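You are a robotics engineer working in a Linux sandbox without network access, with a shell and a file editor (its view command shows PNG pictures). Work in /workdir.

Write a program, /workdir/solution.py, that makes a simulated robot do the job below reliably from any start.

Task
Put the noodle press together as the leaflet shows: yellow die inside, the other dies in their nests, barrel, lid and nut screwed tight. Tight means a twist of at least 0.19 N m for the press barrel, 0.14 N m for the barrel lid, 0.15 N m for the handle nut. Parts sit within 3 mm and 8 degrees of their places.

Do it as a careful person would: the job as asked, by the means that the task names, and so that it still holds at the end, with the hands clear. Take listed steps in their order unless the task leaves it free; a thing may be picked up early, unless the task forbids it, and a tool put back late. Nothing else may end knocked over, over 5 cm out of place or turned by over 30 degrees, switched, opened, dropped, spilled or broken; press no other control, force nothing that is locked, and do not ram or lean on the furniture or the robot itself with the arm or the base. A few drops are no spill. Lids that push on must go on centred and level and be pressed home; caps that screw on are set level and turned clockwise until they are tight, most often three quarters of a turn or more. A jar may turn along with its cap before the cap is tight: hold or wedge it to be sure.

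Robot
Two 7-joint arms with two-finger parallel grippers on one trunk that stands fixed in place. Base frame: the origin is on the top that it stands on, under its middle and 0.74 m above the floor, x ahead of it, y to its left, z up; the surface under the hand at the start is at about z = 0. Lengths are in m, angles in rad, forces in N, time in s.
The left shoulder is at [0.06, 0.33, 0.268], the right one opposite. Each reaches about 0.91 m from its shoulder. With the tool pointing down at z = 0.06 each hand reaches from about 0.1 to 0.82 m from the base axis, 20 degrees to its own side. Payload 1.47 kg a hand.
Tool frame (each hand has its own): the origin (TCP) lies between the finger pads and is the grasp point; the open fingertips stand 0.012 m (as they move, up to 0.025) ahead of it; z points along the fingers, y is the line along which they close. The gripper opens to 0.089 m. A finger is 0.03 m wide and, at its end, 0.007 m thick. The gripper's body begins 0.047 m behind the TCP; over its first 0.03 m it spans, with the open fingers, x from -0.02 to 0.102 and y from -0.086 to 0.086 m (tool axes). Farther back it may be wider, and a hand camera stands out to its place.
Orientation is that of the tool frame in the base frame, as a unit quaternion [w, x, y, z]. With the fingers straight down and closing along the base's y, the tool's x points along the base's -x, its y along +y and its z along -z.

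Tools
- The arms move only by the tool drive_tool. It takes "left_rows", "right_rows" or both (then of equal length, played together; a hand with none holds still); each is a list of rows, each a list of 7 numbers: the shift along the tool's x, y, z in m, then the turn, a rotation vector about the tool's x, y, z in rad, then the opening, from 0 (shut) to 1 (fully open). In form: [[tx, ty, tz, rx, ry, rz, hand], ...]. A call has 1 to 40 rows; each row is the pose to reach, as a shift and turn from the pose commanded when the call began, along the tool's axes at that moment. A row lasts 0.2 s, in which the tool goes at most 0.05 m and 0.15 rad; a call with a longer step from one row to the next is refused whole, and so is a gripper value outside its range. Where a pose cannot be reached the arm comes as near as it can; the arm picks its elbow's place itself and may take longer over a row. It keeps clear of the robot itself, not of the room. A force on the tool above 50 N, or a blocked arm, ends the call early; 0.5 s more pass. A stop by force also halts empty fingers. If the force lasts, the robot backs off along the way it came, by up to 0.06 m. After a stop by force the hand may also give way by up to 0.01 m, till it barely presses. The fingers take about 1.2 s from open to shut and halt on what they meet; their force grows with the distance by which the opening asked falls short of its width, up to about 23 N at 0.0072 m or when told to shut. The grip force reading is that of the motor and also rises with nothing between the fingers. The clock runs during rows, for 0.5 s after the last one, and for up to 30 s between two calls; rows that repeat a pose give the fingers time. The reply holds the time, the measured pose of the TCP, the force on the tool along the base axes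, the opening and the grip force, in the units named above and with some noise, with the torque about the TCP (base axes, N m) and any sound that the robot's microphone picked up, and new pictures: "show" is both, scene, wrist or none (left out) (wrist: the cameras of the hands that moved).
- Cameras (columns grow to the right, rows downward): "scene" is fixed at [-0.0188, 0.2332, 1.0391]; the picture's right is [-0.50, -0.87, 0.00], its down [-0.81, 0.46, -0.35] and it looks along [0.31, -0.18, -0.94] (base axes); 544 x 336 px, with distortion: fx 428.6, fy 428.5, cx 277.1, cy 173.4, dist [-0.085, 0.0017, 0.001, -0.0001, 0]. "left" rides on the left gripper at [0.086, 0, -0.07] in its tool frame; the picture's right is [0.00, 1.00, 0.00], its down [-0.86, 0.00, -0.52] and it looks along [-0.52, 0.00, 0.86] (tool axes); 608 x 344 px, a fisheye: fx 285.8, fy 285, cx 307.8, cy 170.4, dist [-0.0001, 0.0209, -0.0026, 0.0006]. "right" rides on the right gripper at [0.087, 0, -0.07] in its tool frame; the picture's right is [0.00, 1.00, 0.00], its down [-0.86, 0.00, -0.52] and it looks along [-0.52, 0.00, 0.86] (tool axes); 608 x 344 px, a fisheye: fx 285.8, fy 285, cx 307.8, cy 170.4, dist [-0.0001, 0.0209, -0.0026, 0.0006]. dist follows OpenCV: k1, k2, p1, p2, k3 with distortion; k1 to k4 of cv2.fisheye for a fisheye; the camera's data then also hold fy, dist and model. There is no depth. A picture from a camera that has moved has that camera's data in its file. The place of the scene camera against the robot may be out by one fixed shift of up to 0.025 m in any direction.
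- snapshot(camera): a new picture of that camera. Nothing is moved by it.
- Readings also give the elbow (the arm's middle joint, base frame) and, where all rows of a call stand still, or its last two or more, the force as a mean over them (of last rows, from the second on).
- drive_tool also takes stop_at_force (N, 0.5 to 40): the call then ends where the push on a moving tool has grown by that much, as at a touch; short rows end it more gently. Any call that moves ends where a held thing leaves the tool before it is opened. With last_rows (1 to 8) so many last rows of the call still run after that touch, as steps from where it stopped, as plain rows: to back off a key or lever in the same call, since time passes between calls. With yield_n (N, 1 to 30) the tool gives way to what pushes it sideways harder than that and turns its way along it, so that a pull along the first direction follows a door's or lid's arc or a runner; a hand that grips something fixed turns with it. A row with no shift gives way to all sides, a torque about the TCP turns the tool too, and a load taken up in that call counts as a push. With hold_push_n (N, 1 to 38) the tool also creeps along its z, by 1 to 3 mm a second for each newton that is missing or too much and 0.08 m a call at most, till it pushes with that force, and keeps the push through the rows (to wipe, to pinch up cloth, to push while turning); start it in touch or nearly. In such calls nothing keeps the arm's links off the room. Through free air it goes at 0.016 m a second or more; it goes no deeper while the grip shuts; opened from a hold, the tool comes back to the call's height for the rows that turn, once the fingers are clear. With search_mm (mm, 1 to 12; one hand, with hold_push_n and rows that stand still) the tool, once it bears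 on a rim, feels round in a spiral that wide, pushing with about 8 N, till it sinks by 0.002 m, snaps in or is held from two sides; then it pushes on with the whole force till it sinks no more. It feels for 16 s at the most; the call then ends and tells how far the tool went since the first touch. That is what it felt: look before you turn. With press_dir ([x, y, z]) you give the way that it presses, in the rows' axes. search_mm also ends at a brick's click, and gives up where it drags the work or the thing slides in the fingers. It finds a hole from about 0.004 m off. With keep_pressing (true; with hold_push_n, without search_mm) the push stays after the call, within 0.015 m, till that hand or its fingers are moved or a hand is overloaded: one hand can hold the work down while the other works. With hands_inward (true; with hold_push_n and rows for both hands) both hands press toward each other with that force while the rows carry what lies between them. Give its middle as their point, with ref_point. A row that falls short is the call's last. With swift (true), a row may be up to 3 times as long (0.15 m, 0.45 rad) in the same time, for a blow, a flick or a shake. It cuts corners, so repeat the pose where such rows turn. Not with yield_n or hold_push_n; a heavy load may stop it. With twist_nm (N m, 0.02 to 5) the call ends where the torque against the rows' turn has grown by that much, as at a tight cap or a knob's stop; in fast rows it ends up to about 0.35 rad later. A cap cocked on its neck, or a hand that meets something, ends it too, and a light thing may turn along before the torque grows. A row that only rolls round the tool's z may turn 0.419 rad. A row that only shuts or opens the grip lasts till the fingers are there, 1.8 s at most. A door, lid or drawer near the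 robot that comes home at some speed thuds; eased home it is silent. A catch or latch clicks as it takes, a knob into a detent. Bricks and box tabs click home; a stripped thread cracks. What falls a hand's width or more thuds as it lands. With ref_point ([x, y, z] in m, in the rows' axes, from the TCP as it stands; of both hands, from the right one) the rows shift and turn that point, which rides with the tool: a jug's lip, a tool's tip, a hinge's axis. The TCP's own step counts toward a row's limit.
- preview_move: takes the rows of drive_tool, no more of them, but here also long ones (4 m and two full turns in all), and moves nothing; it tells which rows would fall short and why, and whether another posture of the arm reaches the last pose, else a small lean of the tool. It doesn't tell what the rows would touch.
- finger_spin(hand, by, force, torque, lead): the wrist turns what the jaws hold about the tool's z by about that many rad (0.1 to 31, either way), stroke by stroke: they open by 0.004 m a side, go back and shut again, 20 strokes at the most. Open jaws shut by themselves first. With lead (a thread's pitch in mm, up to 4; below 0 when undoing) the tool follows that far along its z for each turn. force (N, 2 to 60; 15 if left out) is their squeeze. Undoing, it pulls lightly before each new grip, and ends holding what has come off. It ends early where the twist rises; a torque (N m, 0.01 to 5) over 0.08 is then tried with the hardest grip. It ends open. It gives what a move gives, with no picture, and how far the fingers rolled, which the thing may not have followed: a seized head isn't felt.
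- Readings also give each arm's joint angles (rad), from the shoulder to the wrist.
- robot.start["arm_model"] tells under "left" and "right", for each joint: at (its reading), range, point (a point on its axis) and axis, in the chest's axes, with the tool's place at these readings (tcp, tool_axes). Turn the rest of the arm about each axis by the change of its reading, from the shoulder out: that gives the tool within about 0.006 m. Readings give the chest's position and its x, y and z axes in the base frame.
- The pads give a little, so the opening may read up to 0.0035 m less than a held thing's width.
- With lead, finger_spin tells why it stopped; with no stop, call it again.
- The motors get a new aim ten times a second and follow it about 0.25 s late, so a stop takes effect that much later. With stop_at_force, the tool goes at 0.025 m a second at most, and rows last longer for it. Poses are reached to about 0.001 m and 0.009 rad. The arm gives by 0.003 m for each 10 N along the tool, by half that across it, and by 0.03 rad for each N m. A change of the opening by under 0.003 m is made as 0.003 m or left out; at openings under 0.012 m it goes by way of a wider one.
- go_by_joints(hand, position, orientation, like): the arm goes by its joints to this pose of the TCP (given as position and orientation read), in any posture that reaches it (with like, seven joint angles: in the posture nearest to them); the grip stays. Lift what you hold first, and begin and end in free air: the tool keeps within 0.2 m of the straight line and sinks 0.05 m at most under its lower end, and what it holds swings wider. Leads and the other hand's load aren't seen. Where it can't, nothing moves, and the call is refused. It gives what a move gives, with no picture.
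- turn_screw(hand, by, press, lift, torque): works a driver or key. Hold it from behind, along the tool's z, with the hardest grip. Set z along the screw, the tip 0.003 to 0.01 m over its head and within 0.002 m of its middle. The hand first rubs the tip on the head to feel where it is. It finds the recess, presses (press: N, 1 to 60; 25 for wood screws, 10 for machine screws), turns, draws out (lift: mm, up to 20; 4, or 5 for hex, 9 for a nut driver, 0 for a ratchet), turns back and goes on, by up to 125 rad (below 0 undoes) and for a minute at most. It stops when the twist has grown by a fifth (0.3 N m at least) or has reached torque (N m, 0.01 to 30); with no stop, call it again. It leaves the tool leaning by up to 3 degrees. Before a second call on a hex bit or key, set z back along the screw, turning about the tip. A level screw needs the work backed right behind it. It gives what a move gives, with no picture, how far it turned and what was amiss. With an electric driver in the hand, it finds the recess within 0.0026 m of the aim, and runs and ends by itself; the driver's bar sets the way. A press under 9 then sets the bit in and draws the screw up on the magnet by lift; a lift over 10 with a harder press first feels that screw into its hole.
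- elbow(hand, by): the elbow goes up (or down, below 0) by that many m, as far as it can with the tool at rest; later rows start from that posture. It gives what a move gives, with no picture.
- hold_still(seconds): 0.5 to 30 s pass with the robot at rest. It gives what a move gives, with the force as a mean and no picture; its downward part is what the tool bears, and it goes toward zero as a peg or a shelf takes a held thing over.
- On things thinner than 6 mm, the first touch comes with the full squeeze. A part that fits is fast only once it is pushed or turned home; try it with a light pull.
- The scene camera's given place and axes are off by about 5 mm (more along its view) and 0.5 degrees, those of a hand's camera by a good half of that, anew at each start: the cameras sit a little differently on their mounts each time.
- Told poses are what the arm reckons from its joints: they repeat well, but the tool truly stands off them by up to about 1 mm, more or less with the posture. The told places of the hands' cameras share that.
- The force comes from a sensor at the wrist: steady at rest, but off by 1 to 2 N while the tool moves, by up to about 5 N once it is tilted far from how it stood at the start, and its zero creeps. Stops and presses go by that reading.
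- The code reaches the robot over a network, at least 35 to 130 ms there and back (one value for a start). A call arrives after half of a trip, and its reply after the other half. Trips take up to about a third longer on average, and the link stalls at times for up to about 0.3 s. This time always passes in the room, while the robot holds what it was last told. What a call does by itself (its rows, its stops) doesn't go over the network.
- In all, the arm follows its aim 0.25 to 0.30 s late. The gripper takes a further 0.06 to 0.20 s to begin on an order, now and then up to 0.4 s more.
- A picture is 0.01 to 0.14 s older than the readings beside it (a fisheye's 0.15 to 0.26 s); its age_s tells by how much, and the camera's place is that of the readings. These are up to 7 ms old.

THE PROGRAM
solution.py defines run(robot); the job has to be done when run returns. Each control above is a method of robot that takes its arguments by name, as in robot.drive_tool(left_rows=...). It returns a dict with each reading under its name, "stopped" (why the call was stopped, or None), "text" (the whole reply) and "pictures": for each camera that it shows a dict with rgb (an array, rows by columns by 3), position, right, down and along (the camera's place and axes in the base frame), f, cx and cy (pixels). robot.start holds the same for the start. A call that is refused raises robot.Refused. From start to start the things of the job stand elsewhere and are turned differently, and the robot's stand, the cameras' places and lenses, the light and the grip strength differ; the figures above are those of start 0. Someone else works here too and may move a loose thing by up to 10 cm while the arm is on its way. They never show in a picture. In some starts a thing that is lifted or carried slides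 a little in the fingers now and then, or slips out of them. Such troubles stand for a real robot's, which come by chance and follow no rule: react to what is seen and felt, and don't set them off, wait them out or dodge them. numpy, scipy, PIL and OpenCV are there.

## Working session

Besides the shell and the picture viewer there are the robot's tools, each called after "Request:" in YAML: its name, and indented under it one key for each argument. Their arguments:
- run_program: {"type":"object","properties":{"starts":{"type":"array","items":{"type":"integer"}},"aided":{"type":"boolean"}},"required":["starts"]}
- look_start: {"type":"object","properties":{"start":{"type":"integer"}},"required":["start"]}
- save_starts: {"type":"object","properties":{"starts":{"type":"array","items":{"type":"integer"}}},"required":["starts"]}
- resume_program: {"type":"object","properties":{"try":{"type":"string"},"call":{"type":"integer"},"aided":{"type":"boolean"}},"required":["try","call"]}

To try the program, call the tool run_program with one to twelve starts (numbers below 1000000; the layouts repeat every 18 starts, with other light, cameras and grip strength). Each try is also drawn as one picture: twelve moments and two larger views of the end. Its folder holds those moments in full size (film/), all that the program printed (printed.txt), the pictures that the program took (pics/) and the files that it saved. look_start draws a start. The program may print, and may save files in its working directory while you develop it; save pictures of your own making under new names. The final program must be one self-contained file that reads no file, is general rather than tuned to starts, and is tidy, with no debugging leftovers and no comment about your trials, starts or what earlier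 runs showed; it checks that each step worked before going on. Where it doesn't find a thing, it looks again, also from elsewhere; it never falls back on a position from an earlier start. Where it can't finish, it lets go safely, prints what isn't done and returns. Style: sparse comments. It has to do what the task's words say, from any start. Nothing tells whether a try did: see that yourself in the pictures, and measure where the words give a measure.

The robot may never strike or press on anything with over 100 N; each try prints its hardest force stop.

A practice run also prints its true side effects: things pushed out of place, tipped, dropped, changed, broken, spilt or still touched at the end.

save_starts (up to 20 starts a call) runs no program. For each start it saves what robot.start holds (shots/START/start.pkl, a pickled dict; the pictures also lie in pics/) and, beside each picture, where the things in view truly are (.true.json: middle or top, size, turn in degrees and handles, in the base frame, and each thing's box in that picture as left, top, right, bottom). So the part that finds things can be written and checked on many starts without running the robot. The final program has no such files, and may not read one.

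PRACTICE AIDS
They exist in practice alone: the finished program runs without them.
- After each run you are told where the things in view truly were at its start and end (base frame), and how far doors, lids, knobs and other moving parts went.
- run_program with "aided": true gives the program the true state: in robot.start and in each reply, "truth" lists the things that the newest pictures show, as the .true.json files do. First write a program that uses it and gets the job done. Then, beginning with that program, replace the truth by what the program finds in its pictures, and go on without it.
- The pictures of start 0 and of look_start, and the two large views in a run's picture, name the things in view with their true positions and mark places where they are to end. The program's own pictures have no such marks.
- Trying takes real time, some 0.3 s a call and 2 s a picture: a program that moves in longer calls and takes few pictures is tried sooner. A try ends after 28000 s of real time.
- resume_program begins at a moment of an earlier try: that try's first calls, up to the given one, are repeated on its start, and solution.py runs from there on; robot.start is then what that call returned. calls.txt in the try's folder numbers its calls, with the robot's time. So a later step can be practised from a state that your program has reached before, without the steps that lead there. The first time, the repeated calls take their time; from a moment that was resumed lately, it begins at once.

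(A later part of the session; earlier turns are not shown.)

View /workdir/tmp/a.png

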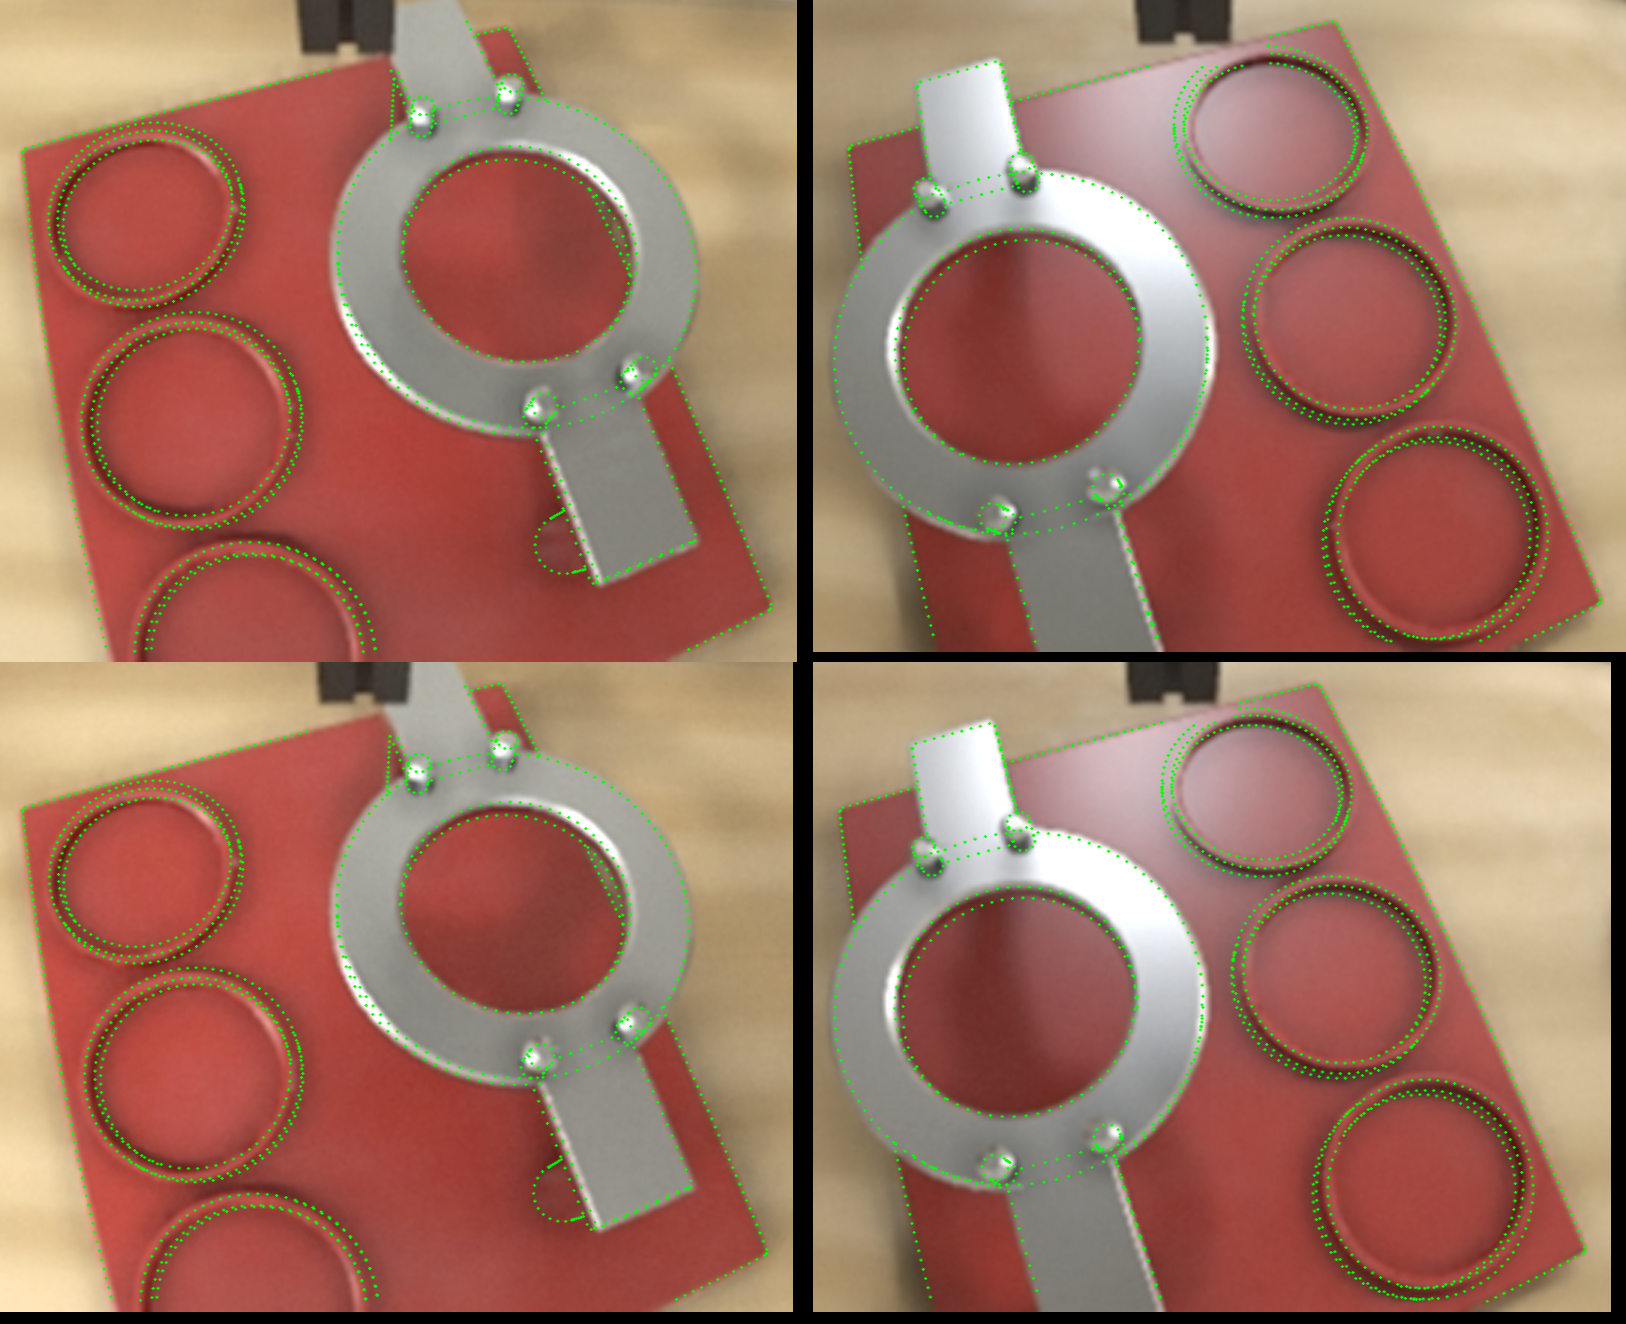

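View /workdir/tmp/b.png

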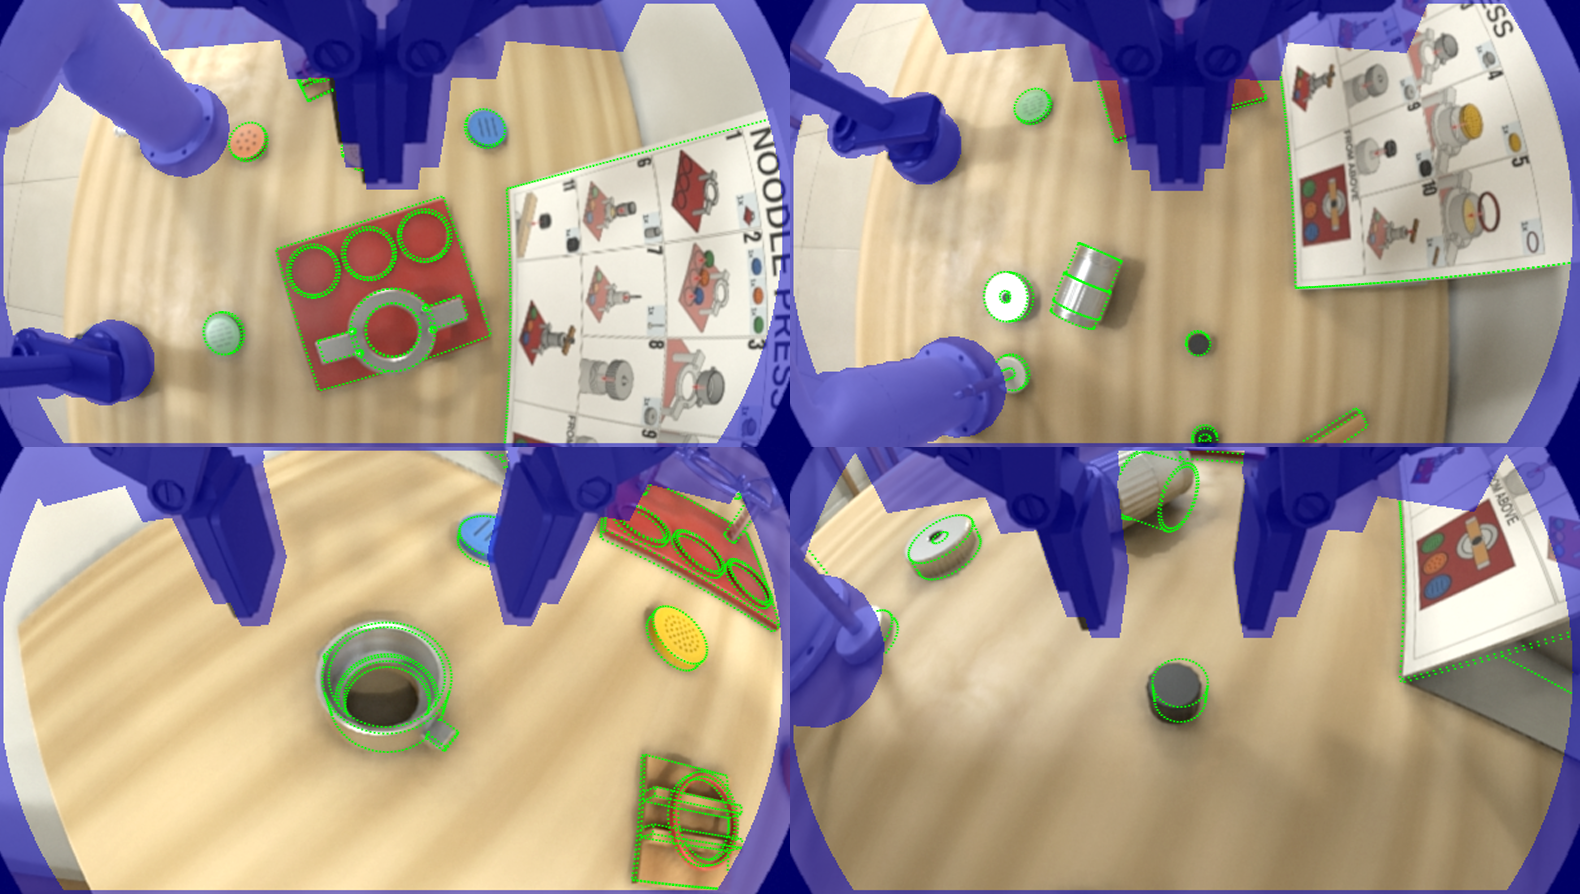

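```bash
cd /workdir && ls && wc -l src/*.py && cat src/a_geom.py
```

```text
base.py
exp.py
explib.py
gather.py
gather2.py
kin0.py
layouts.py
lg.sh
pics
runs
sheet.py
shots
solution.py
src
start0
tmp
vis0.py
  154 src/a_geom.py
  125 src/b_arm.py
  176 src/c_vision.py
  209 src/d_rig.py
   33 src/z_dev.py
  697 total
"""Put the noodle press together with two arms, guided by the hand cameras and by touch."""
import itertools

import cv2
import numpy as np
from scipy.sparse.csgraph import dijkstra
from scipy.spatial.transform import Rotation

PI = np.pi
HANDS = ("left", "right")


class Trouble(Exception):
    """A step did not work."""


# ---------------------------------------------------------------- poses (4 x 4 matrices)

def pose(x=0.0, y=0.0, z=0.0, yaw=0.0, pitch=0.0, roll=0.0):
    T = np.eye(4)
    T[:3, :3] = Rotation.from_euler("ZYX", [yaw, pitch, roll]).as_matrix()
    T[:3, 3] = x, y, z
    return T


def from_vector(v):
    T = np.eye(4)
    T[:3, :3] = Rotation.from_rotvec(v[3:]).as_matrix()
    T[:3, 3] = v[:3]
    return T


def to_vector(T):
    return np.r_[T[:3, 3], Rotation.from_matrix(T[:3, :3]).as_rotvec()]


def inverse(T):
    return np.linalg.inv(T)


def carry(T, points):
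    return points @ np.swapaxes(T[..., :3, :3], -1, -2) + T[..., None, :3, 3]


def shifted(T, shift):
    T = T.copy()
    T[..., :3, 3] += shift
    return T


def raised(T, height):
    return shifted(T, (0, 0, height))


def downward(point, heading, lean=0.0):
    """Tool pointing down with its camera looking along `heading`; lean tips the fingers back."""
    return pose(*point, heading) @ np.diag([-1.0, 1, -1, 1]) @ pose(pitch=lean)


def yaw_of(T):
    return np.arctan2(T[1, 0], T[0, 0])


def tilt_of(T):
    return np.arccos(np.clip(T[2, 2], -1, 1))


def wrap(angle, period=2 * PI):
    return (angle + period / 2) % period - period / 2


def norm(v):
    return np.sqrt((np.asarray(v) ** 2).sum(-1))


def turns(count):
    return np.arange(count) * 2 * PI / count


# ---------------------------------------------------------------- shapes

class Solid:
    """A box, or with a radius a cylinder or tube about its z."""

    def __init__(self, frame, half, radius=0.0, bore=0.0):
        self.frame, self.half, self.radius, self.bore = frame, np.array(half), radius, bore

    def moved(self, T):
        return Solid(T @ self.frame, self.half, self.radius, self.bore)

    def balls(self, spacing=0.014):
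        """Spheres (x, y, z, r) that fill the solid."""
        half = self.half + (self.radius, self.radius, 0)
        r = half.min()
        counts = np.ceil(2 * (half - r) / max(spacing, r) - 1e-6).astype(int) + 1
        grid = np.array(list(itertools.product(*map(np.linspace, r - half, half - r, counts))))
        if self.radius:
            grid[:, :2] *= np.minimum(1, (self.radius - r) / (norm(grid[:, :2]) + 1e-9))[:, None]
        return np.c_[carry(self.frame, grid), np.full(len(grid), r)]


def box(x, y, z):
    """From (low, high) along each axis, in mm; a lone number stands for plus and minus."""
    low, high = np.array([(-a, a) if np.isscalar(a) else a for a in (x, y, z)]).T / 1000
    return Solid(pose(*(low + high) / 2), (high - low) / 2)


def disc(radius, low, high, bore=0.0, x=0.0, y=0.0):
    """In mm."""
    return Solid(pose(x / 1000, y / 1000, (low + high) / 2000), (0, 0, (high - low) / 2000), radius / 1000, bore / 1000)


def placed(shape, T):
    return [solid.moved(T) for solid in shape]


def balls_of(shape):
    return np.vstack([solid.balls() for solid in shape])


def distance(solids, points):
    """From each point to the nearest solid; below zero inside one."""
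    flat = points.reshape(-1, 3)
    nearest = np.full(len(flat), np.inf)
    for solid in solids:
        out = np.abs((flat - solid.frame[:3, 3]) @ solid.frame[:3, :3]) - solid.half
        side = np.hypot(out[:, 0], out[:, 1]) - solid.radius if solid.radius else out[:, :2].max(1)
        gap = np.hypot(np.maximum(side, 0), np.maximum(out[:, 2], 0)) + np.minimum(np.maximum(side, out[:, 2]), 0)
        nearest = np.minimum(nearest, gap)
    return nearest.reshape(points.shape[:-1])


# Each thing has its origin in the middle of its foot, and z up as it stands in the press.
DIES = ("green die", "orange die", "blue die", "yellow die")
RING_Y, NEST_Y, NEST_PITCH = 37.0, -47.5, 66.0
BOARD = pose(0, -0.095, 0, roll=np.radians(55))
SHAPES = {
    "stand": [box(102, 85, (0, 10)), disc(40, 64, 70, 26, y=RING_Y)]
    + [box(x, (RING_Y - 11, RING_Y + 11), (64, 70)) for x in ((-72, -36), (36, 72))]
    + [disc(8, 10, 64, x=x, y=RING_Y) for x in (-62, 62)]
    + [disc(2.5, 70, 79, x=x, y=RING_Y + y) for x in (-36, 36) for y in (-11, 11)]
    + [disc(30, 10, 15.5, 27, x=k * NEST_PITCH, y=NEST_Y) for k in (-1, 0, 1)],
    **{name: [disc(25.5, 0, 9)] for name in DIES},
    "holder": [disc(29.5, 6, 30, 26.5), disc(25, 0, 6, 22), box((29, 40), 5, (6, 12)), box((-40, -29), 5, (6, 12))],
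    "rest": [box(35, 35, (0, 3)), box((7.5, 12.5), 35, (3, 14)), box((-12.5, -7.5), 35, (3, 14))],
    "gasket": [disc(25.5, 0, 5, 22.6)],
    "barrel": [disc(25.5, 0, 12, 23), disc(27.3, 12, 44, 23), disc(25.5, 44, 80, 23)],
    "plunger": [disc(22, 0, 8), disc(6, 8, 106), disc(5, 106, 122), disc(3, 122, 132)],
    "lid": [disc(29.5, 0, 18, 7)],
    "buffer ring": [disc(14, 0, 12, 6.5)],
    "handle": [box(60, 12, (0, 16))],
    "nut": [disc(13, 0, 17)],
    "leaflet": placed([box(210, (0, 323), (-3, 0))], BOARD) + [box(150, (-40, 97), (0, 60))],
}
```

```bash
cd /workdir && cat src/b_arm.py src/c_vision.py
```

```text
# ---------------------------------------------------------------- the robot's body

MAX_WIDTH = 0.0888


def reach_of_tips(width):
    """How far the fingertips stand ahead of the TCP; they swing on 55 mm links."""
    return np.sqrt(0.055 ** 2 - (width / 2 - 0.0089) ** 2) - 0.03


def finger_shape(width):
    w, t = 500 * width, 1000 * reach_of_tips(width)
    one = [box(15, (w, w + 7), (t - 11, t)), box(15, (w, w + 12.5), (t - 42, t - 11)),
           box(12, (w - 2, w + 24), (t - 62, t - 42))]
    return one + placed(one, pose(yaw=PI))


def hand_balls(width):
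    """Spheres (x, y, z, r) in the tool frame, with the room that they are to keep."""
    fingers = balls_of(finger_shape(width)) + (0, 0, 0, 0.001)
    knuckle = 0.044 + 0.4 * width, -0.042 - 0.3 * width
    body = [(0, side * knuckle[0], knuckle[1], 0.014) for side in (-1, 1)]
    body += [(0, y, z, r) for y in (-0.03, 0, 0.03) for z, r in ((-0.068, 0.03), (-0.1, 0.036), (-0.135, 0.04))]
    body += [(0, 0, -0.175, 0.046), (-0.04, 0, -0.102, 0.032), (0.06, 0, -0.108, 0.014), (0.093, 0, -0.083, 0.027)]
    return np.vstack([fingers, body])


MAST = np.array([(0, 0, 0.02, 0.055)] + [(x, 0, 0.092, 0.035) for x in (-0.09, -0.045, 0, 0.045)]
                + [(0.02 - z / 4, 0, z, 0.032) for z in np.arange(0.13, 1.0, 0.04)])


def rodrigues(axis, angle):
    K = np.cross(np.eye(3), axis)
    return np.eye(3) + np.sin(angle)[:, None, None] * K + (1 - np.cos(angle))[:, None, None] * (K @ K)


class Arm:
    """Kinematics of one arm; postures come in batches, a row each."""

    def __init__(self, model, chest):
        self.zero = np.array(model["at"])
        self.low, self.high = np.array(model["range"]).T
        self.points = np.array(model["point"]) + chest
        self.axes = np.array(model["axis"]) / norm(model["axis"])[:, None]
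        self.tool = pose(*np.array(model["tcp"]) + chest)
        self.tool[:3, :3] = Rotation.from_matrix(np.array(model["tool_axes"]).T).as_matrix()
        self.base = self.points[0, :2]
        self.random = np.random.default_rng(0)
        self.column = np.array([(*self.base, z, 0.05) for z in np.arange(0.04, 0.25, 0.03)] + [(*self.base, -0.015, 0.07)])

    def forward(self, q):
        """Tool poses, and a point on and the direction of each joint's axis."""
        R, t = np.tile(np.eye(3), (len(q), 1, 1)), np.zeros((len(q), 3))
        points, axes = [], []
        for point, axis, angle in zip(self.points, self.axes, (q - self.zero).T):
            points.append(R @ point + t)
            axes.append(R @ axis)
            R = R @ rodrigues(axis, angle)
            t = points[-1] - R @ point
        T = np.tile(np.eye(4), (len(q), 1, 1))
        T[:, :3, :3], T[:, :3, 3] = R, t
        return T @ self.tool, np.stack(points, 1), np.stack(axes, 1)

    def follow(self, goals, q, steps=4):
        """Postures for the goal poses by the least joint motion, and whether they get there."""
        for step in range(steps + 1):
            T, points, axes = self.forward(q)
            shift = goals[:, :3, 3] - T[:, :3, 3]
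            turn = Rotation.from_matrix(goals[:, :3, :3] @ T[:, :3, :3].transpose(0, 2, 1)).as_rotvec()
            if step == steps:
                return q, (norm(shift) < 3e-4) & (norm(turn) < 2e-3)
            J = np.concatenate([np.cross(axes, T[:, None, :3, 3] - points), 0.3 * axes], 2)
            error = np.c_[shift, 0.3 * turn][..., None]
            change = (J @ np.linalg.solve(J.transpose(0, 2, 1) @ J + 1e-4 * np.eye(6), error))[..., 0]
            q = q + change / np.maximum(1, np.abs(change).max(1, keepdims=True) / 0.5)

    def postures(self, goals, tries=1):
        """`tries` postures for each goal, the plainest first, and whether they reach it."""
        goals = np.repeat(goals, tries, 0)
        number = np.arange(len(goals)) % tries
        wrist = goals[:, :2, 3] - 0.2 * goals[:, :2, 2] - self.base
        span = np.clip(norm(wrist), 0.2, 0.65)
        azimuth = np.arctan2(wrist[:, 1], wrist[:, 0]) * self.axes[0, 2]
        swing, zero = 0.6 * ((number + 1) // 2) * (-1) ** number, 0 * span
        q = np.c_[azimuth + swing, 2.5 * span - 0.9, -swing, 3.3 - 3 * span, zero, zero + 0.8, zero]
        q[number > 4] = self.random.uniform(self.low, self.high, q[number > 4].shape)
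        x_axis = (goals[:, None, :3, 0] @ self.forward(q)[0][:, :3, :3])[:, 0]
        q[:, 6] += np.arctan2(x_axis[:, 1], x_axis[:, 0]) * np.sign(self.axes[6] @ self.tool[:3, 2])
        for _ in range(8):
            q[:, 1::2] = np.clip(q[:, 1::2], self.low[1::2] + 0.2, self.high[1::2] - 0.2)
            q, there = self.follow(goals, q)
        q[:, ::2] = wrap(q[:, ::2])
        return q, there

    def slack(self, q):
        return np.minimum(q - self.low, self.high - q).min(-1)

    def balls(self, q, load):
        """Spheres of the upper arm, of the forearm, and of the wrist with `load` (tool frame)."""
        T, P, A = self.forward(q)
        shoulder, top, elbow, wrist, flange = P[:, 1], P[:, 2], P[:, 3], P[:, 4], P[:, 6]
        root = wrist - A[:, 4] * ((wrist - elbow) * A[:, 4]).sum(1, keepdims=True)
        head = flange - A[:, 6] * ((flange - wrist) * A[:, 6]).sum(1, keepdims=True)

        def chain(a, b, count, radius):
            return np.stack([np.c_[a + (b - a) * k, np.full(len(q), radius)] for k in np.linspace(0, 1, count)], 1)

        def across(centre, axis, half, radius):
            return chain(centre - half * axis, centre + half * axis, 3, radius)

        upper = [across(shoulder + k * (top - shoulder), A[:, 1], 0.065, 0.052) for k in (0, 0.2, 0.4)]
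        upper += [chain(shoulder + 0.6 * (top - shoulder), top, 3, 0.056)]
        fore = [across(elbow, A[:, 3], 0.05, 0.052), across(root, A[:, 3], 0.04, 0.052), chain(root, wrist, 8, 0.054)]
        hand = [across(wrist, A[:, 5], 0.035, 0.05), chain(head, head + 0.03 * T[:, :3, 2], 2, 0.048),
                np.dstack([carry(T, load[:, :3]), np.tile(load[:, 3], (len(q), 1))])]
        return [np.concatenate(part, 1) for part in (upper, fore, hand)]


def ball_gap(a, b):
    """The least gap between two sets of spheres, for each posture."""
    square = (a[..., :3] ** 2).sum(-1)[..., None] + (b[..., :3] ** 2).sum(-1)[..., None, :]
    span = np.sqrt(np.maximum(square - 2 * a[..., :3] @ np.swapaxes(b[..., :3], -1, -2), 0))
    return (span - a[..., 3, None] - b[..., None, :, 3]).min((-1, -2))


# ---------------------------------------------------------------- seeing

def sample(image, uv):
    flat = np.asarray(uv, np.float32).reshape(-1, 2)
    grid = np.resize(flat, (len(flat) // 1024 + 1, 1024, 2))
    values = cv2.remap(image, grid, None, cv2.INTER_LINEAR, borderMode=cv2.BORDER_CONSTANT)
    return values.reshape(grid.size // 2, -1)[:len(flat)].reshape(uv.shape[:-1] + image.shape[2:])


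def edge_field(image, floor):
    """Direction of the colour edges as a doubled angle, of length near 1 where they stand above `floor`."""
    gx, gy = (cv2.Sobel(image, cv2.CV_32F, k, 1 - k, scale=1 / 8) for k in (1, 0))
    xx, yy, xy = (cv2.GaussianBlur((a * b).sum(2), (0, 0), 0.8) for a, b in ((gx, gx), (gy, gy), (gx, gy)))
    return np.dstack([xx - yy, 2 * xy]) / (xx + yy + np.float32(floor) ** 2)[..., None]


def doubled(normals):
    return np.stack([normals[..., 0] ** 2 - normals[..., 1] ** 2, 2 * normals[..., 0] * normals[..., 1]], -1)


class View:
    """A picture of a hand's fisheye camera. `mount` corrects the camera's told pose."""

    def __init__(self, picture, tool, width, robot_balls, mount):
        self.told = pose(*picture["position"])
        self.told[:3, :3] = np.array([picture["right"], picture["down"], picture["along"]]).T
        self.focal, self.centre = np.array([picture["f"], picture["fy"]]), np.array([picture["cx"], picture["cy"]])
        self.bend = np.r_[picture["dist"][::-1], 1]
        self.set_mount(mount)
        image = cv2.GaussianBlur(np.asarray(picture["rgb"], np.float32), (0, 0), 0.6)
        self.open = self.unhidden(image.shape[:2], tool, width, robot_balls)
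        self.image = image / np.median(image[self.open > 0].mean(1))
        grain = norm(np.diff(self.image, axis=0))[self.open[1:] > 0]
        self.floor = max(2.2 * np.median(grain), 0.02)
        self.field = edge_field(self.image, self.floor)

    def set_mount(self, mount):
        self.camera = self.told @ mount
        self.eye = self.camera[:3, 3]

    def project(self, points):
        local = (points - self.eye) @ self.camera[:3, :3]
        side = np.hypot(local[..., 0], local[..., 1]) + 1e-12
        angle = np.minimum(np.arctan2(side, local[..., 2]), 1.7)
        return local[..., :2] * (angle * np.polyval(self.bend, angle ** 2) / side)[..., None] * self.focal + self.centre

    def unhidden(self, size, tool, width, robot_balls):
        """1 where neither the lens's rim nor the robot is in the way."""
        mask = np.zeros(size, np.uint8)
        cv2.circle(mask, self.centre.astype(int), int(1.06 * self.focal[0]), 1, -1)
        mask[:3] = mask[-3:] = mask[:, :3] = mask[:, -3:] = 0
        link = box(12, (500 * width - 4, 500 * width + 55), (-62, 1000 * reach_of_tips(width) - 55))
        for solid in placed(finger_shape(width) + [link, link.moved(pose(yaw=PI))], tool):
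            corners = np.array(list(itertools.product((-1, 0, 1), repeat=3))) * (solid.half + 0.001)
            cv2.fillConvexPoly(mask, cv2.convexHull(self.project(carry(solid.frame, corners)).astype(np.int32)), 0)
        for ball in robot_balls:
            ray = ball[:3] - self.eye
            if ray @ self.camera[:3, 2] > 0.3 * norm(ray) > 0.4 * ball[3]:
                a = np.cross(ray, (0.01, 0.02, 1))
                a, b = a / norm(a), np.cross(ray, a) / norm(ray) / norm(a)
                rim = ball[:3] + ball[3] * (np.outer(np.cos(turns(16)), a) + np.outer(np.sin(turns(16)), b))
                cv2.fillPoly(mask, [self.project(rim).astype(np.int32)], 0)
        return mask.astype(np.float32)

    def sees(self, points):
        return sample(self.open, self.project(points)) > 0.9


def hidden(solids, points, eye, skin=3e-4):
    """Whether a solid lies between each point and the eye."""
    covered = np.zeros(len(points), bool)
    for solid in solids:
        start = (points - solid.frame[:3, 3]) @ solid.frame[:3, :3]
        ray = (eye - points) @ solid.frame[:3, :3] + 1e-12

        def circle(radius):
            square = (ray[:, :2] ** 2).sum(1)
            middle = -(start[:, :2] * ray[:, :2]).sum(1) / square
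            half = np.sqrt(np.maximum(middle ** 2 - ((start[:, :2] ** 2).sum(1) - radius ** 2) / square, 0))
            return middle - half, middle + half

        bounds = np.sort([(sign * (solid.half - skin) - start) / ray for sign in (-1, 1)], 0)
        if solid.radius:
            bounds[:, :, 0] = bounds[:, :, 1] = circle(solid.radius - skin)
        enter, leave = np.maximum(bounds[0].max(1), 0), np.minimum(bounds[1].min(1), 1)
        if solid.bore:
            inner = circle(solid.bore + skin)
            leave = np.where((inner[0] <= enter) & (leave <= inner[1]), -1, leave)
        covered |= enter < leave
    return covered


def outline(solids, eye, spacing):
    """Points and directions along the edges and silhouettes of the solids that the eye can see."""
    points, directions = [], []
    for solid in solids:
        half, lines, arcs = solid.half, [], []
        if solid.radius:
            local = carry(inverse(solid.frame), eye[None])[0]
            graze = np.arccos(min(solid.radius / (norm(local[:2]) + 1e-9), 1))
            for angle in np.arctan2(local[1], local[0]) + np.array([-graze, graze] if graze else []):
                lines.append((solid.radius * np.array([np.cos(angle), np.sin(angle), 0]), 2))
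            for radius, z in itertools.product({solid.radius, solid.bore} - {0}, (-half[2], half[2])):
                angle = turns(int(2 * PI * radius / spacing) + 4)
                arcs.append((np.c_[radius * np.cos(angle), radius * np.sin(angle), z + 0 * angle],
                             np.c_[-np.sin(angle), np.cos(angle), 0 * angle]))
        else:
            lines = [(np.roll((0, a, b), k) * half, k) for k in range(3) for a in (-1, 1) for b in (-1, 1)]
        for middle, k in lines:
            count = round(2 * half[k] / spacing)
            along = ((np.arange(count) + 0.5) / max(count, 1) * 2 - 1) * half[k]
            arcs.append((middle + np.outer(along, np.eye(3)[k]), np.tile(np.eye(3)[k], (count, 1))))
        points += [carry(solid.frame, p) for p, _ in arcs]
        directions += [d @ solid.frame[:3, :3].T for _, d in arcs]
    points, directions = np.vstack(points), np.vstack(directions)
    seen = ~hidden(solids, points, eye)
    return points[seen], directions[seen]


def trace(view, solids, blockers, pixels=3.0):
    """The visible outline: its points, and their places and normals in the picture."""
    spacing = pixels * norm(solids[0].frame[:3, 3] - view.eye) / view.focal[0]
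    points, directions = outline(solids, view.eye, spacing)
    seen = view.sees(points) & ~hidden(blockers, points, view.eye)
    points, directions = points[seen], directions[seen]
    uv = view.project(points)
    tangent = view.project(points + 1e-4 * directions) - uv
    return points, uv, tangent[:, ::-1] * (1, -1) / (norm(tangent)[:, None] + 1e-12), seen.mean()


def nearest_edges(view, uv, normals, reach):
    """Along each normal, the offset in pixels of the most telling colour edge, and its weight."""
    offsets = np.arange(-2 * reach - 3, 2 * reach + 4) / 2
    along = normals[:, ::-1] * (1, -1)
    profile = sum(sample(view.image, (uv + k * along)[:, None] + offsets[:, None] * normals[:, None]) for k in (-1, 0, 1)) / 3
    slope, offsets = norm(profile[:, 2:] - profile[:, :-2]), offsets[2:-2]
    before, here, after = slope[:, :-2], slope[:, 1:-1], slope[:, 2:]
    strength = here ** 2 / (here ** 2 + (2 * view.floor) ** 2) * ((here >= before) & (here > after))
    merit = strength * here ** 0.25 * np.exp(-0.5 * (offsets / reach) ** 2 * 2)
    best = np.arange(len(uv)), merit.argmax(1)
    fine = 0.25 * (after - before)[best] / np.maximum((2 * here - before - after)[best], 1e-9)
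    return offsets[best[1]] + np.clip(fine, -0.25, 0.25), strength[best]


def fit(shape, T, views, leeway, blockers=(), reaches=(5, 3, 2, 1.5), mount=None):
    """Move a shape onto the edges in the views. `leeway` is the prior spread of its shift and turn in base axes.
    With `mount`, the correction of the views' camera is fitted too. Gives the pose, its support and the mount."""
    spread = np.r_[leeway, (0.003,) * 3 + (0.006,) * 3 if mount is not None else (1e-9,) * 6] + 1e-9
    total, support = np.zeros(12), 0.0
    for reach in reaches:
        rows, offsets, weights = [], [], []
        for view in views:
            points, uv, normals, _ = trace(view, placed(shape, T), blockers)
            pull = np.stack([((view.project(points + 1e-5 * axis) - uv) * normals).sum(1) for axis in np.eye(3)], 1) / 1e-5
            R = view.camera[:3, :3]
            rows.append(np.c_[pull, np.cross(points - T[:3, 3], pull), -pull @ R, -np.cross(points - view.eye, pull) @ R])
            offset, weight = nearest_edges(view, uv, normals, reach)
            offsets.append(offset)
            weights.append(weight)
        J, offset, weight = np.vstack(rows), np.concatenate(offsets), np.concatenate(weights)
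        if len(J) < 10:
            return T, 0.0, mount
        step = np.zeros(12)
        for scale in np.linspace(0.7, 0.3, 5) * reach:
            trust = weight / (1 + ((offset - J @ step) / scale) ** 2) ** 2 / 4
            step = np.linalg.solve((J.T * trust) @ J + np.diag(spread ** -2.0), J.T @ (trust * offset) - total / spread ** 2)
        support = np.mean(weight * np.exp(-0.5 * (offset - J @ step) ** 2 / 0.8 ** 2))
        total += step
        T = shifted(from_vector(np.r_[0, 0, 0, step[3:6]]) @ shifted(T, -T[:3, 3]), T[:3, 3] + step[:3])
        if mount is not None:
            mount = mount @ from_vector(step[6:])
            for view in views:
                view.set_mount(mount)
    return T, support, mount
```

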